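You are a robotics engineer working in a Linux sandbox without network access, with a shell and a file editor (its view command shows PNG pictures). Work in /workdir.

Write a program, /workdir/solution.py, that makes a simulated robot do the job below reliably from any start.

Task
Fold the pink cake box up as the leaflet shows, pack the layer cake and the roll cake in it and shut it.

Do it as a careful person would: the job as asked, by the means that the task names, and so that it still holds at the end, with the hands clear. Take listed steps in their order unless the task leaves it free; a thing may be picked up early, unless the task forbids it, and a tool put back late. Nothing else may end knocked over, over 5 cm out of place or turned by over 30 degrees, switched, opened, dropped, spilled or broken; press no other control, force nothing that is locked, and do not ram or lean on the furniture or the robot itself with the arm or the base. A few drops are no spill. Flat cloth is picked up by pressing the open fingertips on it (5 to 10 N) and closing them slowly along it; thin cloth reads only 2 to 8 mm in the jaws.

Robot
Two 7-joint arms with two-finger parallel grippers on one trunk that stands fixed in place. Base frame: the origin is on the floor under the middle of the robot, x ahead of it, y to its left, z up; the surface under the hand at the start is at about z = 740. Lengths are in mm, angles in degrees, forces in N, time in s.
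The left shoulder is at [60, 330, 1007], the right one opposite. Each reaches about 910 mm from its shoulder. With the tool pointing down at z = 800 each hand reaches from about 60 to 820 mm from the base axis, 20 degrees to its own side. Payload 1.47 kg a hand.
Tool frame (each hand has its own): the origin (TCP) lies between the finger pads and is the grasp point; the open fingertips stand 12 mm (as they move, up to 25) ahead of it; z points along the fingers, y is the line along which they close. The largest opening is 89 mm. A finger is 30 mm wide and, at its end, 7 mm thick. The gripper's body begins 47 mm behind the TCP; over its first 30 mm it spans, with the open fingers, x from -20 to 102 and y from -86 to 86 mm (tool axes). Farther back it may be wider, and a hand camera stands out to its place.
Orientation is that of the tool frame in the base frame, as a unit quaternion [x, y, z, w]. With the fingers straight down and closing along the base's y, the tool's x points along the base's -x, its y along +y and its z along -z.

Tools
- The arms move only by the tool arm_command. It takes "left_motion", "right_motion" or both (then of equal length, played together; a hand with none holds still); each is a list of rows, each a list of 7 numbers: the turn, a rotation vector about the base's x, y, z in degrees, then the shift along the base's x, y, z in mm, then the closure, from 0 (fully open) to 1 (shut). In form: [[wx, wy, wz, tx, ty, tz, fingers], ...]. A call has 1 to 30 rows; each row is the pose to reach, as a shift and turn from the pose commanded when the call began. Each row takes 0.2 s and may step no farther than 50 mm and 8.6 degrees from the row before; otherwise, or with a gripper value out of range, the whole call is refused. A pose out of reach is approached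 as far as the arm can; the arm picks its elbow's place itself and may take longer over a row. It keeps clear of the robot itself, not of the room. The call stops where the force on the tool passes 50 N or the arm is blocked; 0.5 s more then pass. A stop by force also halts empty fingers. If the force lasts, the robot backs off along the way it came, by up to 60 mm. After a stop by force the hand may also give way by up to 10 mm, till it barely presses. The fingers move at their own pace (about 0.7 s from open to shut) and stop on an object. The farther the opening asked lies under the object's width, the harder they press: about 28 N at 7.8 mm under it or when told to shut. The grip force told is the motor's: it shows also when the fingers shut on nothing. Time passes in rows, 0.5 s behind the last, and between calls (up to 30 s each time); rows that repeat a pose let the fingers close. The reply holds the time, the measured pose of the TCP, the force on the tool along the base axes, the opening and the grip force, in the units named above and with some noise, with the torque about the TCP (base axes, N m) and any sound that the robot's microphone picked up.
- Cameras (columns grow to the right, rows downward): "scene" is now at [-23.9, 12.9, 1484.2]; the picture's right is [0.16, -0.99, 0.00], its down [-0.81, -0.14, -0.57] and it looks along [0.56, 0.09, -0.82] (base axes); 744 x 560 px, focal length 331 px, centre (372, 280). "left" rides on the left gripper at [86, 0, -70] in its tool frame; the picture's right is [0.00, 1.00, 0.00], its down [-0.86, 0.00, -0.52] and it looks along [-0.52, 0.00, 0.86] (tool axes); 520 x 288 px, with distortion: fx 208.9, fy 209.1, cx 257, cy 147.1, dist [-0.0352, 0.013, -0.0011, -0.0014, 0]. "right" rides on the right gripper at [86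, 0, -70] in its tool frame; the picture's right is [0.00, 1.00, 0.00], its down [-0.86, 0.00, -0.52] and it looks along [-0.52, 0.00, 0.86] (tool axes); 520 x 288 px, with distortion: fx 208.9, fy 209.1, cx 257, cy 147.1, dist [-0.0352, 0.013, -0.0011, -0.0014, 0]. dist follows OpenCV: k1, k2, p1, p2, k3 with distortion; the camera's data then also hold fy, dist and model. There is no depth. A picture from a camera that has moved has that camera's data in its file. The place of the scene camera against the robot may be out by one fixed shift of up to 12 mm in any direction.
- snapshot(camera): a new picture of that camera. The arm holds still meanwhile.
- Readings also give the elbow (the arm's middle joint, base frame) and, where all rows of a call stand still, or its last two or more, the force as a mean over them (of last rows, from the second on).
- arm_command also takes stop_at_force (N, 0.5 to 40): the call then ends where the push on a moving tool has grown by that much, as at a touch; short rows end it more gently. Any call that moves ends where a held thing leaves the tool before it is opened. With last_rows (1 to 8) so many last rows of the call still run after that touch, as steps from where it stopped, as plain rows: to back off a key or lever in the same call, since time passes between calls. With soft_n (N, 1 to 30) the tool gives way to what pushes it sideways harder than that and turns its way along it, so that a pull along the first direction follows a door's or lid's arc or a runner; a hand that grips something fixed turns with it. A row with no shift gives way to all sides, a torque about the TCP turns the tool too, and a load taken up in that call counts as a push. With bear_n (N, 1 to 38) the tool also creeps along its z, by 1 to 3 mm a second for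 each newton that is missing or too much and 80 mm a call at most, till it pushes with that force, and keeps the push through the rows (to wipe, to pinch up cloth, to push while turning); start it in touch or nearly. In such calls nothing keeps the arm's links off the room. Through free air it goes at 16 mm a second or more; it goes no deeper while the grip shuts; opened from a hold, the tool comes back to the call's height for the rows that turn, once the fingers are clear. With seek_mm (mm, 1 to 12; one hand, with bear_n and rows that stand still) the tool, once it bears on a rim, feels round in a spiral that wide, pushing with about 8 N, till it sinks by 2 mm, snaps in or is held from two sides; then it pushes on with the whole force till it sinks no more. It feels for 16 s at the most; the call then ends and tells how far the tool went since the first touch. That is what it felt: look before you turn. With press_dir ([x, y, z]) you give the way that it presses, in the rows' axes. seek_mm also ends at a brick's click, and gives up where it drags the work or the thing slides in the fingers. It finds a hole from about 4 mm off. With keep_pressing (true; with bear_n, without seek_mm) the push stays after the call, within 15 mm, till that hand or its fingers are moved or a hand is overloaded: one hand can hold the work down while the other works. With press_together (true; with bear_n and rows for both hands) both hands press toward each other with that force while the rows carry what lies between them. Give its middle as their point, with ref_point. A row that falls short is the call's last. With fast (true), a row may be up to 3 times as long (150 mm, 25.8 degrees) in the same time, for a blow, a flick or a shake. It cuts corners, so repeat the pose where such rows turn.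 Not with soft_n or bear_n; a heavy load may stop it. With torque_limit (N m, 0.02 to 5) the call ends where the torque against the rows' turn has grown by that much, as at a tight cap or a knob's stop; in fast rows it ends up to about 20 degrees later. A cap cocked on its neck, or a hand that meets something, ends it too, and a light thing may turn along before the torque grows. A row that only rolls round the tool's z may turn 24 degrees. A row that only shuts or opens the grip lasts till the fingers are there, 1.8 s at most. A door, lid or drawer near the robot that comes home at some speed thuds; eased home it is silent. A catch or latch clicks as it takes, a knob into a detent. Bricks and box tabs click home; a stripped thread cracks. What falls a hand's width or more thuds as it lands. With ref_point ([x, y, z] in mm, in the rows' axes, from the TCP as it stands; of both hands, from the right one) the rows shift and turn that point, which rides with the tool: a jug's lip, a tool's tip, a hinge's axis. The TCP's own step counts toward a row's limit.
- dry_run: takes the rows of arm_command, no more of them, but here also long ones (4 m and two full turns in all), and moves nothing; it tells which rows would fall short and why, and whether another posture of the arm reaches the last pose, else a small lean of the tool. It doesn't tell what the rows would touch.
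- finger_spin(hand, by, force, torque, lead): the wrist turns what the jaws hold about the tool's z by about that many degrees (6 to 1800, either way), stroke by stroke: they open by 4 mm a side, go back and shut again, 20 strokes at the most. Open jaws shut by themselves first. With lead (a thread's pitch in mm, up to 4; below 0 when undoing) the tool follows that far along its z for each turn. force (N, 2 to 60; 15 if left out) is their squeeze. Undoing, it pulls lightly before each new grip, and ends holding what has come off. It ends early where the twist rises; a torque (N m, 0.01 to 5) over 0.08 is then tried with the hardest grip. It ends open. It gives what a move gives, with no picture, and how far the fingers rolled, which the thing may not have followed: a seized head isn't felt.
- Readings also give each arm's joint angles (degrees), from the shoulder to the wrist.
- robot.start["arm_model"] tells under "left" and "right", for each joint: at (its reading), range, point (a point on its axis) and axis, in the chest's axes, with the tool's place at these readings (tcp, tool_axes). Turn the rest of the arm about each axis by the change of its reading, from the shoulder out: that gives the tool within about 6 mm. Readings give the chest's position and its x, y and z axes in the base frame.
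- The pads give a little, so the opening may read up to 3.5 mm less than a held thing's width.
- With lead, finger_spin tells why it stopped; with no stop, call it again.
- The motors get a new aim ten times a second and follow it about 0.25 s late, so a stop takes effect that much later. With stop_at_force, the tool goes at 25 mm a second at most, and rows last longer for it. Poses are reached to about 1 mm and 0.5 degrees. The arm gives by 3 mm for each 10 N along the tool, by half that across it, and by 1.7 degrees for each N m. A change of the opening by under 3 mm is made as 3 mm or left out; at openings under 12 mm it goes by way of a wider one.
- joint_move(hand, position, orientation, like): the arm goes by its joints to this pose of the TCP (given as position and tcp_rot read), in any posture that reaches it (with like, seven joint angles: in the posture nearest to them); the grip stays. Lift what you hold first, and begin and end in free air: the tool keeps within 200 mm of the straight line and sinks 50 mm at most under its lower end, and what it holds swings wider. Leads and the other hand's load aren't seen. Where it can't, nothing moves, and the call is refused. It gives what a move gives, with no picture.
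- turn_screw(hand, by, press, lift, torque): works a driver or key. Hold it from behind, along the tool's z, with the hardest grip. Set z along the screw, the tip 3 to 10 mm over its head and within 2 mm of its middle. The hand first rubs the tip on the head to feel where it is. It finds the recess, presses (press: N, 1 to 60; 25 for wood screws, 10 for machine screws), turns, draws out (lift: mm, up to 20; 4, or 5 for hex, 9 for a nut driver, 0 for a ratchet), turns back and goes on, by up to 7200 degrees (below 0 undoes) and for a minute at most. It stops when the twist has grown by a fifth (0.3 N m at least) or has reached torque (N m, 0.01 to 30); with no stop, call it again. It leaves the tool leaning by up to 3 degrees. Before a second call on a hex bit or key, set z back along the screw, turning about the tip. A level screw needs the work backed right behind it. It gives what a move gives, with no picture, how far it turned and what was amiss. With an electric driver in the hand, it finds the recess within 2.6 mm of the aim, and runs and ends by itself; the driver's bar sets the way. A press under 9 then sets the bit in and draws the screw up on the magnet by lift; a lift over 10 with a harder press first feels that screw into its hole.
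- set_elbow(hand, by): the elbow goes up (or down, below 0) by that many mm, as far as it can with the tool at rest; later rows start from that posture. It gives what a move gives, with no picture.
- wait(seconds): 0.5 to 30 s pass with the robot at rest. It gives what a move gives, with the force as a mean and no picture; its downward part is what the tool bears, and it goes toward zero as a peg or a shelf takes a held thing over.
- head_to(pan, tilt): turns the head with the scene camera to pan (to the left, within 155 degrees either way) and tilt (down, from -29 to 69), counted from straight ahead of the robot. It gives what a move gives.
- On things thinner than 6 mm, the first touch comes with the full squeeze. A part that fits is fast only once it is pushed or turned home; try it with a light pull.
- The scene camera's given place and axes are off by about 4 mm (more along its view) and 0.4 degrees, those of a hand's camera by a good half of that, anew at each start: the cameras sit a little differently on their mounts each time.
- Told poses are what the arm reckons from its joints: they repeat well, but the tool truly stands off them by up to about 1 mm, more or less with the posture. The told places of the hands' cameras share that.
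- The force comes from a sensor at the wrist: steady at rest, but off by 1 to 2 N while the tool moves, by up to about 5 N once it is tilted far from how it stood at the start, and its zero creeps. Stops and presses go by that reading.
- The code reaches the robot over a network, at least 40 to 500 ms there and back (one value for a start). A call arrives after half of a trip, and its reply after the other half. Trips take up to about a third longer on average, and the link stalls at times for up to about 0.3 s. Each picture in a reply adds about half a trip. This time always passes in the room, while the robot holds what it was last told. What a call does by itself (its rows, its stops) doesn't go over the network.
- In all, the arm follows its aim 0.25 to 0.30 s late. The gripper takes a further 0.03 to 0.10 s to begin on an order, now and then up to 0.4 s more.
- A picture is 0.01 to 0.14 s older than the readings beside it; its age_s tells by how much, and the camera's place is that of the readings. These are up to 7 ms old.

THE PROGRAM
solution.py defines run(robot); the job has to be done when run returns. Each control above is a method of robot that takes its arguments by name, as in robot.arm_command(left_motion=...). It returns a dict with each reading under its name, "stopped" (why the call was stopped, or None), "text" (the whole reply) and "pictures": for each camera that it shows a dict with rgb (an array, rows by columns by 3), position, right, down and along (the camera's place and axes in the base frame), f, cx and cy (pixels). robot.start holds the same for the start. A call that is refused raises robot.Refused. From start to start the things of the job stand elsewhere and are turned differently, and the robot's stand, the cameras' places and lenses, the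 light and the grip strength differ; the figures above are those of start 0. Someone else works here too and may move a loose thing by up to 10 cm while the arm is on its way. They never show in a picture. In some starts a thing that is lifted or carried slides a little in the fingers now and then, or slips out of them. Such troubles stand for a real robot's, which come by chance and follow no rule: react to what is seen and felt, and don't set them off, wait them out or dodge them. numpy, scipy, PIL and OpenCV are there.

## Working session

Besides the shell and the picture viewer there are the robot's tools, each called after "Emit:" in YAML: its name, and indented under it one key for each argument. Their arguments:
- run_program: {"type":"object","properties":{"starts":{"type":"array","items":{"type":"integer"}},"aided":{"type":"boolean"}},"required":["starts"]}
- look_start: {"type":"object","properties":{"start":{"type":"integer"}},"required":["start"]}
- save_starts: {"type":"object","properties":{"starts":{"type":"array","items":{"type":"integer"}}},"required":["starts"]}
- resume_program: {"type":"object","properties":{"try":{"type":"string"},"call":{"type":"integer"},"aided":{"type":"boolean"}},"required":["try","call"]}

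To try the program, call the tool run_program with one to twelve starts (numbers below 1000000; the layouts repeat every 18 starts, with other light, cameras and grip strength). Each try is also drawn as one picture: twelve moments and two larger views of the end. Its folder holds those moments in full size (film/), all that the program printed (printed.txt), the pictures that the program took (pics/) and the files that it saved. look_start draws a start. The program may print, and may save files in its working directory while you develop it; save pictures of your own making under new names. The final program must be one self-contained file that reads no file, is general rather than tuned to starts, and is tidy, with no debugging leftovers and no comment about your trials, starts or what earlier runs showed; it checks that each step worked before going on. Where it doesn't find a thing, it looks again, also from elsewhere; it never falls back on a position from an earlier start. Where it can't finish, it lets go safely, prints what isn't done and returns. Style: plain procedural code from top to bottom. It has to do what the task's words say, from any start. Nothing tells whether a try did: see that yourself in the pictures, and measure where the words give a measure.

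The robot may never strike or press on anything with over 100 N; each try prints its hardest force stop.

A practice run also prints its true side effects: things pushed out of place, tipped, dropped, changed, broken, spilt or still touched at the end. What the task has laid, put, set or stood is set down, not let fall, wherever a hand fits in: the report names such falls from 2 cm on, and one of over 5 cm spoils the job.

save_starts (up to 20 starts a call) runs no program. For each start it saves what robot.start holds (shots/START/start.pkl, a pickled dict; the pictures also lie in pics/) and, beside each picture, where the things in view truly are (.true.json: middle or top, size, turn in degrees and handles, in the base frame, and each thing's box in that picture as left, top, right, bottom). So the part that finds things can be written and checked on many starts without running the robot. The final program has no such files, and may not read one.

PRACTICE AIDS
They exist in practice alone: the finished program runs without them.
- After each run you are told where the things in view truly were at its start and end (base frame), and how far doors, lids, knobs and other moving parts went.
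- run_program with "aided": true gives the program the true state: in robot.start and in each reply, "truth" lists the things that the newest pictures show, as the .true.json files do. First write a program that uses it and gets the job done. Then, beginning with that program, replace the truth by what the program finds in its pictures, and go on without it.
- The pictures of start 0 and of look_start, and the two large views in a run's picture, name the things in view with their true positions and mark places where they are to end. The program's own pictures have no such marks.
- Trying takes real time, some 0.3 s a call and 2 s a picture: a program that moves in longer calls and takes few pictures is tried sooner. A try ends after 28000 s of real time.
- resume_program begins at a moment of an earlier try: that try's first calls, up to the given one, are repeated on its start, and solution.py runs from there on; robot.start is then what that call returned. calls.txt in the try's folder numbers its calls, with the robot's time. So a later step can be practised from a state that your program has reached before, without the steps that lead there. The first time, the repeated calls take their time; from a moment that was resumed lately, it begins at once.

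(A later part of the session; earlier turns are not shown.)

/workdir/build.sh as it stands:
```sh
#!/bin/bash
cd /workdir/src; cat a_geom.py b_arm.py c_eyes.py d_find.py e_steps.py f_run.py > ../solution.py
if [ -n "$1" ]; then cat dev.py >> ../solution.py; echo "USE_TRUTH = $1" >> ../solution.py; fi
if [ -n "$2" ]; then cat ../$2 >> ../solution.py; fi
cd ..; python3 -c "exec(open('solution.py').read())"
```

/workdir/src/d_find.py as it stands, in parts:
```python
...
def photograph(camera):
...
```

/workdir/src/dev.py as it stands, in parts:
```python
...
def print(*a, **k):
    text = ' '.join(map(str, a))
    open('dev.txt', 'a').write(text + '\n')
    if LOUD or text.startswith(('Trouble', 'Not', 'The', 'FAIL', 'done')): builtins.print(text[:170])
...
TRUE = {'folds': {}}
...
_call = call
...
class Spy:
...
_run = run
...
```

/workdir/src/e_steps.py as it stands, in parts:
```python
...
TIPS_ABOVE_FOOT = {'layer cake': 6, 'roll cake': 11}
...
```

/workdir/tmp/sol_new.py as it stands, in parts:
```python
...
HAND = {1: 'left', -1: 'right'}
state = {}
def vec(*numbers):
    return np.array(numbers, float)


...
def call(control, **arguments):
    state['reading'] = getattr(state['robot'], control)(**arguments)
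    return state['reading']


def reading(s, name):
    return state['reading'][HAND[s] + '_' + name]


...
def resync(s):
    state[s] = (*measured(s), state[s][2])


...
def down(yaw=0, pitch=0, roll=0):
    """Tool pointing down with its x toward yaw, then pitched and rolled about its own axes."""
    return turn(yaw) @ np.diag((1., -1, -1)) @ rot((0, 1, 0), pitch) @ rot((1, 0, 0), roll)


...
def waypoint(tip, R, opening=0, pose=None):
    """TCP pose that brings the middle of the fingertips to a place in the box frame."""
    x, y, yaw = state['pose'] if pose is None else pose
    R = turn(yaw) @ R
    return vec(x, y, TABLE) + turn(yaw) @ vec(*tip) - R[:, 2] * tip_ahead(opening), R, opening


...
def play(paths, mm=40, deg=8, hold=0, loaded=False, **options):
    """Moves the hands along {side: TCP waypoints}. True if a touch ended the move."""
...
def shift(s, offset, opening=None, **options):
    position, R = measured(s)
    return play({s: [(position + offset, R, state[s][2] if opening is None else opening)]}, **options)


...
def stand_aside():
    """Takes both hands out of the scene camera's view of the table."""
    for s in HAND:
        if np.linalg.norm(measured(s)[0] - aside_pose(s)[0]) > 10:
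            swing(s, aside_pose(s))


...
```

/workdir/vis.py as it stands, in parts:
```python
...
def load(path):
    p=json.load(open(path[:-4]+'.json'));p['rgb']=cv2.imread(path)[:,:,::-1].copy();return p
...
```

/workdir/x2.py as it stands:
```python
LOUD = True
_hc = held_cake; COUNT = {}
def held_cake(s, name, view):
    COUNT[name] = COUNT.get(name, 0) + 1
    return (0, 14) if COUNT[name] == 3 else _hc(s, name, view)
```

```bash
cd /workdir && cat src/b_arm.py && cat src/f_run.py
```

```text
# ---------------------------------------------------------------- the arms

JOINT_POINTS = vec((0, 0, 0), (0, 0, 0), (0, 0, 293), (52.5, 0, 293), (-25, 0, 635.5), (-25, 0, 635.5), (-101, 0, 732.5))
JOINT_RANGE = vec((-172, -113, -172, 0, -172, -92, -172), (172, 115, 172, 178, 172, 175, 172))


def call(control, **arguments):
    state['reading'] = getattr(state['robot'], control)(**arguments)
    return state['reading']


def reading(s, name):
    return state['reading'][HAND[s] + '_' + name]


def measured(s):
    return vec(*reading(s, 'position')), Rotation.from_quat(reading(s, 'tcp_rot')).as_matrix()


def resync(s):
    state[s] = (*measured(s), state[s][2])


def tip_ahead(opening):
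    """How far the fingertips stand ahead of the TCP."""
    return np.sqrt(55 ** 2 - (opening / 2 - 9) ** 2) - 29.84


def tips_height(s):
    return measured(s)[0][2] - tip_ahead(reading(s, 'gripper_width')) - TABLE


def grip_force(s):
    return np.mean([call('wait', seconds=0.5)[HAND[s] + '_gripper_force'] for _ in range(3)])


def holds_cake(s):
    return reading(s, 'gripper_width') > 20 and grip_force(s) > 0.6


def down(yaw=0, pitch=0, roll=0):
    """Tool pointing down with its x toward yaw, then pitched and rolled about its own axes."""
    return turn(yaw) @ np.diag((1., -1, -1)) @ rot((0, 1, 0), pitch) @ rot((1, 0, 0), roll)


def lean(yaw, toward_u=0, toward_v=0):
    """Tool pointing down with its x toward yaw, its body leaning by these angles."""
    slope = np.tan(np.radians((toward_u, toward_v)))
    tilt = np.degrees(np.arctan(np.hypot(*slope)))
    return rot((-slope[1], slope[0], 0), tilt) @ down(yaw) if tilt else down(yaw)


def waypoint(tip, R, opening=0, pose=None):
    """TCP pose that brings the middle of the fingertips to a place in the box frame."""
    x, y, yaw = state['pose'] if pose is None else pose
    R = turn(yaw) @ R
    return vec(x, y, TABLE) + turn(yaw) @ vec(*tip) - R[:, 2] * tip_ahead(opening), R, opening


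def rotation_between(first, second):
    return Rotation.from_matrix(second @ first.T).as_rotvec()


def rows_through(paths, mm, deg):
    """Cuts the hands' paths into rows of at most mm and deg, in step with each other."""
    rows, last = [], {s: state[s] for s in paths}
    for goals in zip(*paths.values()):
        goals = dict(zip(paths, goals))
        turns = {s: rotation_between(last[s][1], goals[s][1]) for s in paths}
        count = int(np.ceil(max(max(np.linalg.norm(goals[s][0] - last[s][0]) / mm,
                                    np.degrees(np.linalg.norm(turns[s])) / deg, 0.5) for s in paths) - 1e-6))
        for t in np.arange(1, count + 1) / count:
            rows.append({s: (last[s][0] + t * (goals[s][0] - last[s][0]),
                             Rotation.from_rotvec(t * turns[s]).as_matrix() @ last[s][1], goals[s][2]) for s in paths})
        last = goals
    return rows


def play(paths, mm=40, deg=8, hold=0, loaded=False, **options):
    """Moves the hands along {side: TCP waypoints}. True if a touch ended the move."""
    rows = rows_through(paths, mm, deg)
    rows += rows[-1:] * hold
    while rows:
        part, rows = rows[:30], rows[30:]
        motions = {HAND[s] + '_motion': [
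            [*np.degrees(rotation_between(state[s][1], row[s][1])).tolist(),
             *(row[s][0] - state[s][0]).tolist(), float(1 - row[s][2] / 89)] for row in part] for s in paths}
        stopped = call('arm_command', **motions, **options)['stopped']
        state.update(part[-1])
        if not stopped and all(np.linalg.norm(measured(s)[0] - state[s][0]) < 12 for s in paths):
            continue
        for s in paths:
            resync(s)
        if stopped and 'as much as was asked' in stopped:
            return True
        if 'left the tool' not in (stopped or '') or (loaded and not any(map(holds_cake, paths))):
            raise RuntimeError(stopped or 'a hand fell short of its pose')
        # Fingers that slide off a flap, or a soft grip that wavers, also count as a thing leaving the tool: carry on.
        rest = part[int(re.search(r'row (\d+)', stopped).group(1)) - 1:] + rows
        rows = rows_through({s: [row[s] for row in rest] for s in paths}, mm, deg)
    return False


def path(s, poses, **options):
    """Moves one hand along (fingertips, tool axes[, opening]) poses in the box frame."""
    return play({s: [waypoint(*pose) for pose in poses]}, **options)


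def shift(s, offset, opening=None, **options):
    position, R = measured(s)
    return play({s: [(position + offset, R, state[s][2] if opening is None else opening)]}, **options)


def forward(s, angles):
    """The TCP's pose and the joints' points and axes for these joint angles."""
    R, t, points, axes = np.eye(3), vec(60, 330 * s, 1007), [], []
    for i, point in enumerate(JOINT_POINTS):
        axis = vec(0, 1, 0) if i % 2 else vec(0, 0, -s)
        points.append(R @ point + t)
        axes.append(R @ axis)
        step = rot(axis, angles[i])
        t, R = R @ (point - step @ point) + t, R @ step
    return R @ vec(-101, 0, 882.3) + t, R @ np.diag((-1., -1, 1)), np.array(points), np.array(axes)


def posture(s, position, R):
    """Elbow-up joint angles for a pose, as far from the twisting joints' limits as can be."""
    found = []
    for wrist in (0, 110, -110):
        angles = vec(-s * np.degrees(np.arctan2(position[1] - 330 * s, position[0] - 60)), 10, 0, 110, 0, 60, wrist)
        for n in range(80):
            tcp, axes_now, points, axes = forward(s, angles)
            error = np.r_[(position - tcp) / 300, rotation_between(axes_now, R)]
            J = np.vstack([np.cross(axes, tcp - points).T / 300, axes.T])
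            inverse = J.T @ np.linalg.inv(J @ J.T + 1e-3 * np.eye(6))
            relax = -np.radians(angles) * vec(0, 0, 0.2, 0, 0.06, 0, 0.02) * (n < 70)
            step = inverse @ (error - J @ relax) + relax
            angles = np.clip(angles + np.degrees(step / max(1, np.abs(step).max() / 0.4)), *JOINT_RANGE)
        found.append((3e4 * np.linalg.norm(error) + np.abs(angles) @ vec(0, 0, 1, 0, 0.5, 0, 0.3), angles.tolist()))
    return min(found)[1]


def swing(s, goal):
    """Goes through free air by the joints, which also brings the arm into a good posture."""
    position, R, _ = goal
    call('joint_move', hand=HAND[s], position=position.tolist(),
         orientation=Rotation.from_matrix(R).as_quat().tolist(), like=posture(s, position, R))
    resync(s)


def park_pose(s):
    x, y, _ = state['pose']
    return waypoint((max(x - 20, 310), y + s * 250, 170), down(), 0, (0, 0, 0))


def aside_pose(s):
    return vec(310, s * 440, 1000), down(), 0


def park(*sides):
    """Takes the hands up beside the box. An arm that has wound itself up is set right farther out."""
    play({s: [park_pose(s)] for s in sides})
    for s in sides:
        if np.linalg.norm(measured(s)[0] - state[s][0]) > 2:
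            resync(s)  # After a touch the commanded pose is only known to within the arm's give.
        if np.abs(vec(*reading(s, 'joint angles')) - posture(s, *measured(s))).max() > 70:
            play({s: [aside_pose(s)]})
            swing(s, aside_pose(s))
            play({s: [park_pose(s)]})


def stand_aside():
    """Takes both hands out of the scene camera's view of the table."""
    for s in HAND:
        if np.linalg.norm(measured(s)[0] - aside_pose(s)[0]) > 10:
            swing(s, aside_pose(s))


def press(s, u, v, R, opening, depth):
    """Feels for the card from above and then bears on it by sinking that much deeper."""
    path(s, [((u, v, 14), R, opening)])
    if not path(s, [((u, v, -6), R, opening)], stop_at_force=3):
        raise RuntimeError('nothing was felt under the fingertips')
    shift(s, vec(0, 0, -depth), mm=5)


def retreat():
    """Lets go of whatever the hands hold and takes them out of the way."""
    def back_off(s):
        resync(s)
        if state[s][0][2] < TABLE + 200:
            if reading(s, 'gripper_width') > 0.8:
                shift(s, vec(0, 0, 0), max(45, min(state[s][2] + 12, 89)), hold=4)
            shift(s, -60 * measured(s)[1][:, 2], mm=20)
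            shift(s, vec(0, 0, max(0, TABLE + 240 - measured(s)[0][2])))
        shift(s, vec(0, 0, 0), 0)

    for move in (back_off, lambda s: swing(s, aside_pose(s))):
        for s in sorted(HAND, key=lambda s: -s * measured(s)[0][1]):
            try:
                move(s)
            except (RuntimeError, state['robot'].Refused) as trouble:
                print('The', HAND[s], 'hand could not move away freely:', trouble)


# ---------------------------------------------------------------- the job

def attempt(what, step, arguments, done, expected=(), tries=3):
    """Does a step, looks at the box and does the step again until done() holds."""
    state['task'] = what
    for _ in range(tries):
        try:
            step(*arguments)
            park(*HAND)
        except (RuntimeError, state['robot'].Refused) as trouble:
            print('Trouble while trying to %s: %s' % (what, trouble))
            retreat()
        look(expected)
        if done():
            return
    raise RuntimeError('it did not work in %d tries' % tries)


def folded(name, least, most=180):
    return least <= state['folds'].get(name, 0) <= most


def near(pose, mm, degrees):
    return bool(np.all(np.abs(state['pose'] - pose) <= (*np.broadcast_to(mm, 2), degrees)))


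def juts_out():
    return 17 < overhang(lifting_place()) < max(32, state['edge'] - 215)


def ears_folded(s):
    """Seen from the robot the front ear lies before other card, so the hand's camera checks that it doesn't stick out."""
    front, back = HAND[s] + ' front ear', HAND[s] + ' back ear'
    state['folds'][front] = 0
    sticks_out = box_in(photograph(HAND[s]), {front: 92}, 16, 0)[1][front] < 42
    state['folds'][front] = 0 if sticks_out else 92
    return not sticks_out and folded(back, 70, 125)


def lay_out():
    """Finds everything, frees the blank and drags it until its front wall overhangs the table."""
    call('head_to', pan=0, tilt=57)
    stand_aside()
    look(span=280, swing_by=90)
    attempt('measure the blank', survey, (), lambda: 'edge' in state)
    state['boards'] = {name: find_cake(name) for name in CAKE_HEIGHT}
    for name in CAKE_HEIGHT:
        def clear():
            return gap(placed(BLANK, state['pose']), state['boards'][name], BOARD_SIZE) > -4
        if not clear():
            attempt('push the board off the blank', uncover, (name,), clear)
    if not juts_out():
        attempt('drag the blank to the edge', drag, (), juts_out, tries=10)


def fold_box():
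    attempt('raise the front wall', raise_front, (), lambda: folded('front', 60, 110), {'front': 83})
    pose = roomy_pose([state['edge'] + 2], 0, 90, hands=area(232, 365, 0, 262))
    attempt('lift the lid', lift_lid, (pose,), lambda: folded('back', 22), {'back': 34, 'lid': 0})
    pose = roomy_pose(np.maximum(state['edge'] + 72, np.arange(360, 421, 10)), 0, 12, area(-65, 65, -216, 216),
                      np.vstack([area(-124, 120, -312, 312), area(-92, 72, -396, 396), area(232, 300, 50, 200)]))
    attempt('move the box off the edge', move_box, (pose,), lambda: near(pose, 20, 5), {'back': 34})
    attempt('raise the back wall', raise_back, (), lambda: folded('back', 72, 100), {'back': 81, 'lid': 0})
    for s, side in HAND.items():
        ears = {side + ' front ear': 92, side + ' back ear': 90}
        attempt('fold the %s ears' % side, fold_ears, (s,), lambda: ears_folded(s),
                {**ears, 'back': 75, 'front': 68})
    attempt('straighten the front wall', move_box, (pose,), lambda: near(pose, 20, 5), {'front': 87, 'back': 75})
    for s, side in HAND.items():
        wall = {side + ' outer': 90, side + ' top': 90, side + ' inner': 90, side + ' front ear': 90, side + ' back ear': 90}
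        attempt('fold the %s wall' % side, fold_side, (s,),
                lambda: s in state['walled'] and folded(side + ' outer', 80), {**wall, 'back': 89})
    pose = roomy_pose([max(state['edge'] + 115, 450)], 0, 60, area(-65, 80, -140, 140), area(-130, 120, -200, 200))
    attempt('move the box back', move_box, (pose,), lambda: near(pose, 20, 5), {'back': 89})
    attempt('fold the tuck flap', fold_tuck, (), lambda: folded('tuck', 30), {'tuck': 49, 'back': 87, 'lid': 0})
    for s, side in HAND.items():
        attempt('fold the %s wing' % side, fold_wing, (s,), lambda: folded(side + ' wing', 87),
                {side + ' wing': 90, 'back': 84, 'lid': -2})


def packed(name, least_u, most_u):
    """Whether the cake lies across the box, with its middle within these bounds."""
    x, y, yaw = state['pose']
    seen = cake_in(photograph('scene'), name, vec(x, y, TABLE + 2, yaw + 90), (64, 40))
    if seen is None:
        return False
    state['packed'][name] = seen
    u, v = in_box_frame(seen)
    return least_u < u < most_u and abs(v) < 26 and abs((seen[3] - yaw) % 180 - 90) < 20


def lid_shut():
    """Seen from above a lid that stands ajar looks shut, so a hand's camera checks from the side."""
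    path(1, [((-22, 230, 50), lean(0, 0, 55))], hold=2)
    view = photograph('left')
    view['card'] += 0.25  # The near wall lies in the hand's shade.
    park(1)

    def folds(lid):
        return {**state['folds'], 'lid': lid, 'tuck': np.interp(lid, (62, 72), (55, 90))}
    fits = [fit(view, 'card', lambda numbers: box_faces(numbers[:3], folds(numbers[3])), (*state['pose'], lid),
                (4, 4, 1, 6), vec(2, 2, 2, 0.5)) for lid in (90, 75, 50, 20)]
    numbers, _, filled = max(fits, key=lambda found: found[1])
    state['folds'] = folds(numbers[3])
    look()
    return filled > BOX_SEEN and folded('lid', 85)


def pack_and_shut():
    for s, name, direction, distance in state['pushes'][::-1]:
        if distance > 25:
            attempt('push the board back', push_board, (s, name, -direction, distance), lambda: True)
    attempt('pack the layer cake', pack, ('layer cake', -10), lambda: packed('layer cake', -45, 52), tries=5)
    attempt('push the layer cake back', push_cake_back, ('layer cake',), lambda: packed('layer cake', 34, 52))
    attempt('pack the roll cake', pack, ('roll cake', -19), lambda: packed('roll cake', -45, 5), tries=5)
    attempt('shut the lid', shut_lid, (), lid_shut, {'lid': 85, 'tuck': 90, 'back': 90}, tries=5)


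def run(robot):
    state.clear()
    state.update(robot=robot, reading=robot.start, task='find the things', pose=vec(480, 0, 0), folds={},
                 correction=np.zeros(4), pushes=[], walled=set(), woods={}, packed={})
    for s in HAND:
        state[s] = (*measured(s), 89)
    try:
        lay_out()
        fold_box()
        pack_and_shut()
        print('The box is folded, packed and shut.')
    except (RuntimeError, robot.Refused) as trouble:
        print('Not done: could not %s (%s); the steps after it are left undone.' % (state['task'], trouble))
        retreat()
```

```bash
cd /workdir && cat src/dev.py && cat tmp/x2.py | tail -8 && ls runs | tail -3 && ls runs/$(ls runs | tail -1)
```

```text
# ---- practice overlay
import json, pickle, builtins, time
np.set_printoptions(precision=1, suppress=True, linewidth=200)
LOG = []
def print(*a, **k):
    text = ' '.join(map(str, a))
    open('dev.txt', 'a').write(text + '\n')
    if LOUD or text.startswith(('Trouble', 'Not', 'The', 'FAIL', 'done')): builtins.print(text[:170])
LOUD = False
NAMES = {'front wall': 'front', 'back wall': 'back', 'lid': 'lid', 'tuck flap': 'tuck'}
for _s in ('left', 'right'):
    NAMES.update({_s + ' ' + a: _s + ' ' + b for a, b in (('front ear', 'front ear'), ('back ear', 'back ear'), ('lid wing', 'wing'), ('outer wall', 'outer'), ('wall top', 'top'), ('inner wall', 'inner'))})
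TRUE = {'folds': {}}
def short(k): return ''.join(w[0] for w in k.split()).upper() if ' ' in k else k
_call = call
TIGHT = {}
def call(control, **a):
    r = _call(control, **a)
    for s, h in HAND.items():
        q = vec(*r[h + '_joint angles']); m = np.minimum(q - JOINT_RANGE[0], JOINT_RANGE[1] - q)
        if m.min() < TIGHT.get(s, (99,))[0]: TIGHT[s] = (m.min(), int(m.argmin()) + 1, q.round().astype(int).tolist())
    if r.get('stopped') and 'as much as' not in r['stopped']: print('   [stop]', state['task'], r['stopped'][:110])
    if 'short' in r['text']: print('   [short]', state['task'], control, [re.findall(r'[^\n]*short[^\n]*', r['text'])[0][:230]], [np.round(r[h + '_position']).tolist() for h in HAND.values() if h + '_motion' in a])
    return r
class Spy:
    def __init__(self, robot): self.robot = robot
    def __getattr__(self, k): return getattr(self.robot, k)
    def snapshot(self, **a):
        r = self.robot.snapshot(**a)
        t = r.get('truth') or []
        t = t.get('things', t) if isinstance(t, dict) else t
        T = {x['name'].replace('pink cake box ', ''): x for x in t}
        TRUE['folds'] = {NAMES[k]: v['now'] for k, v in T.items() if k in NAMES}
        if 'pink cake box' in T:
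            b = T['pink cake box']; TRUE['pose'] = vec(*b['centre'][:2], (b['yaw'] + 270) % 360 - 180); TRUE['tilt'] = b['tilt']
        for k in CAKE_HEIGHT:
            if k in T: TRUE[k] = vec(*T[k]['centre'][:2], T[k]['foot_top_z'][0], T[k]['yaw'])
        LOG.append(pickle.loads(pickle.dumps(dict(task=state['task'], camera=a['camera'], true=TRUE, time=state['reading']['time_s'], state={k: v for k, v in state.items() if k not in ('robot', 'reading')}))))
        pickle.dump(LOG, open('log.pkl', 'wb'))
        return r
_run = run
def run(robot): _run(Spy(robot))
_look = look
def look(expected=(), **k):
    _look(expected, **k)
    LOG[-1]['expected'] = dict(expected); LOG[-1]['after'] = dict(pose=state['pose'].copy(), folds=dict(state['folds'])); pickle.dump(LOG, open('log.pkl', 'wb'))
    if 'pose' in TRUE:
        print('%4d' % state['reading']['time_s'], state['task'][:18], TRUE['pose'], 'err', state['pose'] - TRUE['pose'], ' '.join('%s=%.0f/%.0f' % (short(n), TRUE['folds'].get(n, np.nan), state['folds'][n]) for n in dict(expected)))
        if USE_TRUTH and 'edge' in state: state['pose'] = TRUE['pose'].copy(); state['folds'].update({**dict(expected), **TRUE['folds']})
    else: print('%4d' % state['reading']['time_s'], state['task'][:18], state['pose'], ' '.join('%s=%.0f' % (short(n), state['folds'][n]) for n in dict(expected)))
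_survey = survey
def survey():
    _survey(); print('     survey', state['pose'] - TRUE.get('pose', 0), 'edge %.1f' % state['edge'], 'corr', state['correction'])
_cake_in = cake_in
def cake_in(view, name, *a):
    p = _cake_in(view, name, *a)
    if name in TRUE:
        e = None if p is None else p - TRUE[name]
        if e is not None: e[3] = (e[3] + 90) % 180 - 90
        print('     ', LOG[-1]['camera'], name[:5], TRUE[name], 'err', e)
    return p
_ears = ears_folded
def ears_folded(s):
    ok = _ears(s); print('      front ear by hand %.0f' % state['folds'][HAND[s] + ' front ear']); return ok

_gf = grip_force
def grip_force(s):
    f = _gf(s); print('        F %.1f at %.1f/%.1f' % (f, reading(s, 'gripper_width'), state[s][2])); return f
_grasp = grasp
def grasp(s, name, place):
    f = reading(s, 'gripper_force'); _grasp(s, name, place); print('      grip %.1f at %.1f/%.1f tips %.1f (shut %.0f)' % (reading(s, 'gripper_force'), reading(s, 'gripper_width'), state[s][2], tips_height(s), f))

def resume(robot, run_name, time_s, openings=(0, 0)):
    L = pickle.load(open('/workdir/runs/%s/log.pkl' % run_name, 'rb'))
    l = [l for l in L if l['time'] <= time_s + 0.5][-1]
    state.clear(); state.update(l['state']); state.update(robot=Spy(robot), reading=robot.start)
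    for s, o in zip(HAND, openings): state[s] = (*measured(s), o)
def trace(pictures=()):
    global call
    inner = call
    def call(control, **a):
        r = inner(control, **a); out = '%5.1f %s' % (r['time_s'], control[:3])
        for s, h in HAND.items():
            p, R = measured(s); B = turn(state['pose'][2]); w = r[h + '_gripper_width']
            tip = (p + R[:, 2] * tip_ahead(w) - (*state['pose'][:2], TABLE)) @ B
            if h + '_motion' in a or control != 'arm_command':
                e = ''
                if h + '_motion' in a:
                    m = a[h + '_motion'][-1]; e = 'e%s r%.1f' % ((p - state[s][0] - m[3:6]).round(1), np.degrees(np.linalg.norm(rotation_between(Rotation.from_rotvec(np.radians(m[:3])).as_matrix() @ state[s][1], R))))
                out += ' | %s %s w%.1f %s q%s' % (h[0], tip.round(), w, e, np.round(r[h + '_joint angles']).astype(int).tolist())
            out += ' F%s%s' % (h[0], np.round(r[h + '_force']).astype(int).tolist())
        t = r.get('truth') or []; t = t.get('things', t) if isinstance(t, dict) else t
        print(out, ' '.join('%s=%.0f' % (short(NAMES[x['name'][14:]]), x['now']) for x in t if x['name'][14:] in NAMES and NAMES[x['name'][14:]] in pictures))
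        return r
def angles(names=None):
    t = state['reading'].get('truth') or []; t = t.get('things', t) if isinstance(t, dict) else t
    d = {NAMES[x['name'][14:]]: x['now'] for x in t if x['name'][14:] in NAMES}
    b = [x for x in t if x['name'] == 'pink cake box']
    return ' '.join('%s=%.1f' % (short(k), d[k]) for k in sorted(d) if names is None or k in names) + (' box%s t%s' % (b[0]['centre'], b[0]['tilt']) if b else '')
def step(s, pose, names=None, **k):
    path(s, [pose], **k); p, R = measured(s)
    print(np.round(pose[0][1:]), 'o%.0f/%.1f' % (pose[2] if len(pose) > 2 else 0, reading(s, 'gripper_width')), 'e', (p - state[s][0])[1:], 'F', np.round(reading(s, 'force')), angles(names))

def say(w, s=1, names=None):
    print('      ', w, 'w %.1f' % reading(s, 'gripper_width'), np.round(reading(s, 'force')), angles(names or [HAND[s] + k for k in (' top', ' inner', ' back ear', ' front ear', ' outer')] + ['front']))
_ls = lid_shut
def lid_shut():
    ok = _ls(); t = LOG[-2]['true']['folds']; print('   side view: lid %.1f' % state['folds']['lid'], ok, 'true', t.get('lid'), t.get('tuck'), t.get('front')); return ok

_resync = resync
def resync(s):
    import sys
    if sys._getframe(1).f_code.co_name == 'park': print('          drift', HAND[s], measured(s)[0] - state[s][0])
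    _resync(s)
_park = park
def park(*sides):
    _park(*sides)
    for s in sides:
        q = vec(*reading(s, 'joint angles')); d = q - posture(s, *measured(s)); t = TIGHT.pop(s, (99,))
        if np.abs(d).max() > 30 or t[0] < 12: print('          post', HAND[s], q.round().astype(int).tolist(), 'off %.0f' % np.abs(d).max(), 'tight %.0f j%d %s' % t if t[0] < 12 else '')
_roll = roll_inner_wall
def roll_inner_wall(s):
    ok = _roll(s); print('      firm', ok, angles([HAND[s] + k for k in (' top', ' inner', ' outer')])); return ok
_tuck_in = tuck_in
def tuck_in(s):
    global play
    inner = play
    def play(paths, **k):
        r = inner(paths, **k)
        if k.get('mm') in (3, 4): print('      tuck', np.round(reading(s, 'force')), angles(['lid', 'tuck', 'front']))
        return r
    try: _tuck_in(s)
    finally: play = inner
_dev_run = run
def run(robot):
    _dev_run(robot)
    print('done', *('%s %s' % (n[:5], np.r_[(TRUE[n][:2] - TRUE['pose'][:2]) @ turn(TRUE['pose'][2])[:2, :2], (TRUE[n][3] - TRUE['pose'][2]) % 180 - 90]) for n in CAKE_HEIGHT if n in TRUE))
    stand_aside(); call('head_to', pan=150, tilt=-20); photograph('scene'); photograph('left'); photograph('right')
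def ramp(*depths): return lambda s, w0: timed_rows(s, [w0 - d for d in depths] + [w0 - depths[-1]] * 2)
def timed_rows(s, openings):
    """The other hand's motion paces the rows."""
    t = state['reading']['time_s']; n = len(openings)
    r = _call('arm_command', **{HAND[s] + '_motion': [[0, 0, 0, 0, 0, 0, 1 - o / 89] for o in openings],
                                HAND[-s] + '_motion': [[0, 0, 0, 0, 0, 6 * ((n - i + 1) % 2), 1] for i in range(n)]})
    return 'S' * bool(r['stopped']) + 't%.1f:' % (r['time_s'] - t)
WAYS, ROUNDS = {1: dict(V=ramp(8, 9, 10, 11, 12)), -1: dict(W=ramp(7, 8, 9, 10, 11))}, 10
163_start217
163_start355
163_start6
calls.txt
dev.txt
film
film.png
log.pkl
pics
printed.txt
solution.py
trials.txt
```

```bash
cd /workdir && cat runs/163_start355/printed.txt | tail -5; python3 - <<'E'
import json,glob
f=sorted(glob.glob('/workdir/shots/*/pics/*scene*.true.json')+glob.glob('/workdir/shots/*/*scene*.true.json'))[0]
d=json.load(open(f))
d=d.get('things',d) if isinstance(d,dict) else d
for x in d:
    if 'cake' in x['name'] and 'box' not in x['name']: print(x)
E
cat xf0.py | head -40
```

```text
l V31.7/6.9 V31.7/7.0 V31.7/7.4 V31.7/6.5 V31.7/7.2 V31.2/7.5 V31.7/7.0 V31.2/7.4 V31.7/6.6 V31.7/6.0
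r W33.1/8.0 W32.9/8.1 W32.9/8.1 W32.9/8.2 W33.1/7.2 W32.9/7.9 W32.9/8.0 W32.9/7.5 W32.9/7.7 W32.9/7.4
The box is folded, packed and shut.
{'name': 'layer cake', 'centre': [655.0, 398.0, 769.0], 'size': [140.0, 42.0, 34.0], 'yaw': -51.0, 'tilt': 0, 'foot_top_z': [752.0, 786.0], 'box': [260, 200, 309, 229]}
{'name': 'roll cake', 'centre': [618.0, -226.0, 769.0], 'size': [140.0, 42.0, 35.0], 'yaw': 132.0, 'tilt': 0, 'foot_top_z': [752.0, 787.0], 'box': [470, 232, 517, 266]}
import os
def lay_out(): call('head_to', pan=0, tilt=57); stand_aside()
def fold_box(): pass
def at_cake(s, name):
    photograph('scene'); T = TRUE[name].copy()
    def goal(above):
        return waypoint(vec(*T[:2], 12 + CAKE_HEIGHT[name] + above), down(s * ((s * T[3] + 135) % 180 - 135)), 40, (0, 0, 0))[:2]
    play({s: [(*goal(60), 64)]}, hold=2)
    return goal
def SHUT(go, w, *_): go(64); go(64, 0, 45); go(0, 6, 45); go(64, 3, 45); go(64); go(47); go(w, 6)
def series(s, name, ways, rounds, squeeze_by):
    rng = np.random.default_rng(int.from_bytes(os.urandom(4), 'little'))
    p, R = at_cake(s, name)(-26); play({s: [(p, R, 64)]}, mm=15, hold=2)
    asked, out, level = 42 - squeeze_by, [], 5.3 if squeeze_by > 8 else 2.5
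    normal = level
    def go(o, hold=2, dz=0, **k): return play({s: [(p + (0, 0, dz), R, o)]}, hold=hold, **k)
    def result():
        _call('wait', seconds=0.5); F = reading(s, 'gripper_force'); _call('wait', seconds=0.5); resync(s)
        return reading(s, 'gripper_width') - asked, (F + reading(s, 'gripper_force')) / 2
    for k in np.concatenate([rng.permutation(list(ways)) for _ in range(rounds)]):
        ways[k](go, asked, s, p, R); off, F = result()
        if F < level - 1.3 and off < 1.0:
            out.append('[%s%.1f/%.1f]' % (k, off, F)); asked -= 2
            for _ in range(3):
                SHUT(go, asked); off, level = result()
                if level > normal - 1.4: break
                asked -= round((normal - 0.3 - level) / 0.6)
            out.append('(%.0f:%.1f)' % (asked, level))
        else: out.append('%s%.0f' % (k, F)); level += 0.3 * (F - level)
        if asked < 20: break
    builtins.print(name[0], ' '.join(out))
    go(56); shift(s, vec(0, 0, 80), 56)
def run(robot):
    _run(Spy(robot))
    stand_aside(); call('head_to', pan=150, tilt=-20); photograph('scene'); photograph('left'); photograph('right')
ROUNDS, BY = 7, 9.4
def pack_and_shut():
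    for s, name in ((1, 'layer cake'), (-1, 'roll cake')): series(s, name, WAYS, ROUNDS, BY)
```

```bash
cd /workdir && cat > xk0.py <<'E'
import os
def lay_out(): call('head_to', pan=0, tilt=57); stand_aside()
def fold_box(): pass
def run(robot):
    _run(Spy(robot))
    stand_aside(); call('head_to', pan=150, tilt=-20); photograph('scene'); photograph('left'); photograph('right')
def settle(s, n=3):
    F = np.mean([_call('wait', seconds=0.5)[HAND[s] + '_gripper_force'] for _ in range(n)])
    return '%.1f/%.1f' % (reading(s, 'gripper_width'), F)
def timed_rows(s, openings):
    t = state['reading']['time_s']; n = len(openings)
    r = _call('arm_command', **{HAND[s] + '_motion': [[0, 0, 0, 0, 0, 0, 1 - o / 89] for o in openings],
                                HAND[-s] + '_motion': [[0, 0, 0, 0, 0, 6 * ((n - i + 1) % 2), 1] for i in range(n)]})
    return 'S' * bool(r['stopped']) + 't%.1f:' % (r['time_s'] - t)
def once(s, name, openings, hold=20):
    photograph('scene'); T = TRUE[name]
    def over(h, o): return waypoint((*T[:2], h), down(s * ((s * T[3] + 135) % 180 - 135)), o, (0, 0, 0))
    play({s: [over(110, 64)]}, hold=2); photograph(HAND[s]); T = TRUE[name]
    play({s: [over(56, 64)]}); play({s: [over(12 + TIPS_ABOVE_FOOT[name], 64)]}, mm=15)
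    play({s: [over(12 + TIPS_ABOVE_FOOT[name], 47)]}, hold=2)
    out = [timed_rows(s, openings), settle(s)]; resync(s); resync(-s); state[s] = (*state[s][:2], openings[-1])
    for _ in range(2): _call('wait', seconds=hold); out.append(settle(s))
    builtins.print(name[0], *out)
    shift(s, vec(0, 0, 0), 54, hold=3); shift(s, vec(0, 0, 80), 54)
def pack_and_shut(): once(1, 'layer cake', RAMP, 28)
E
cat xk0.py - > tmp/x2.py <<'E'
RAMP = [34, 33, 32, 31, 30, 30, 30]
E
./build.sh False tmp/x2.py
```

```text
(no output)
```

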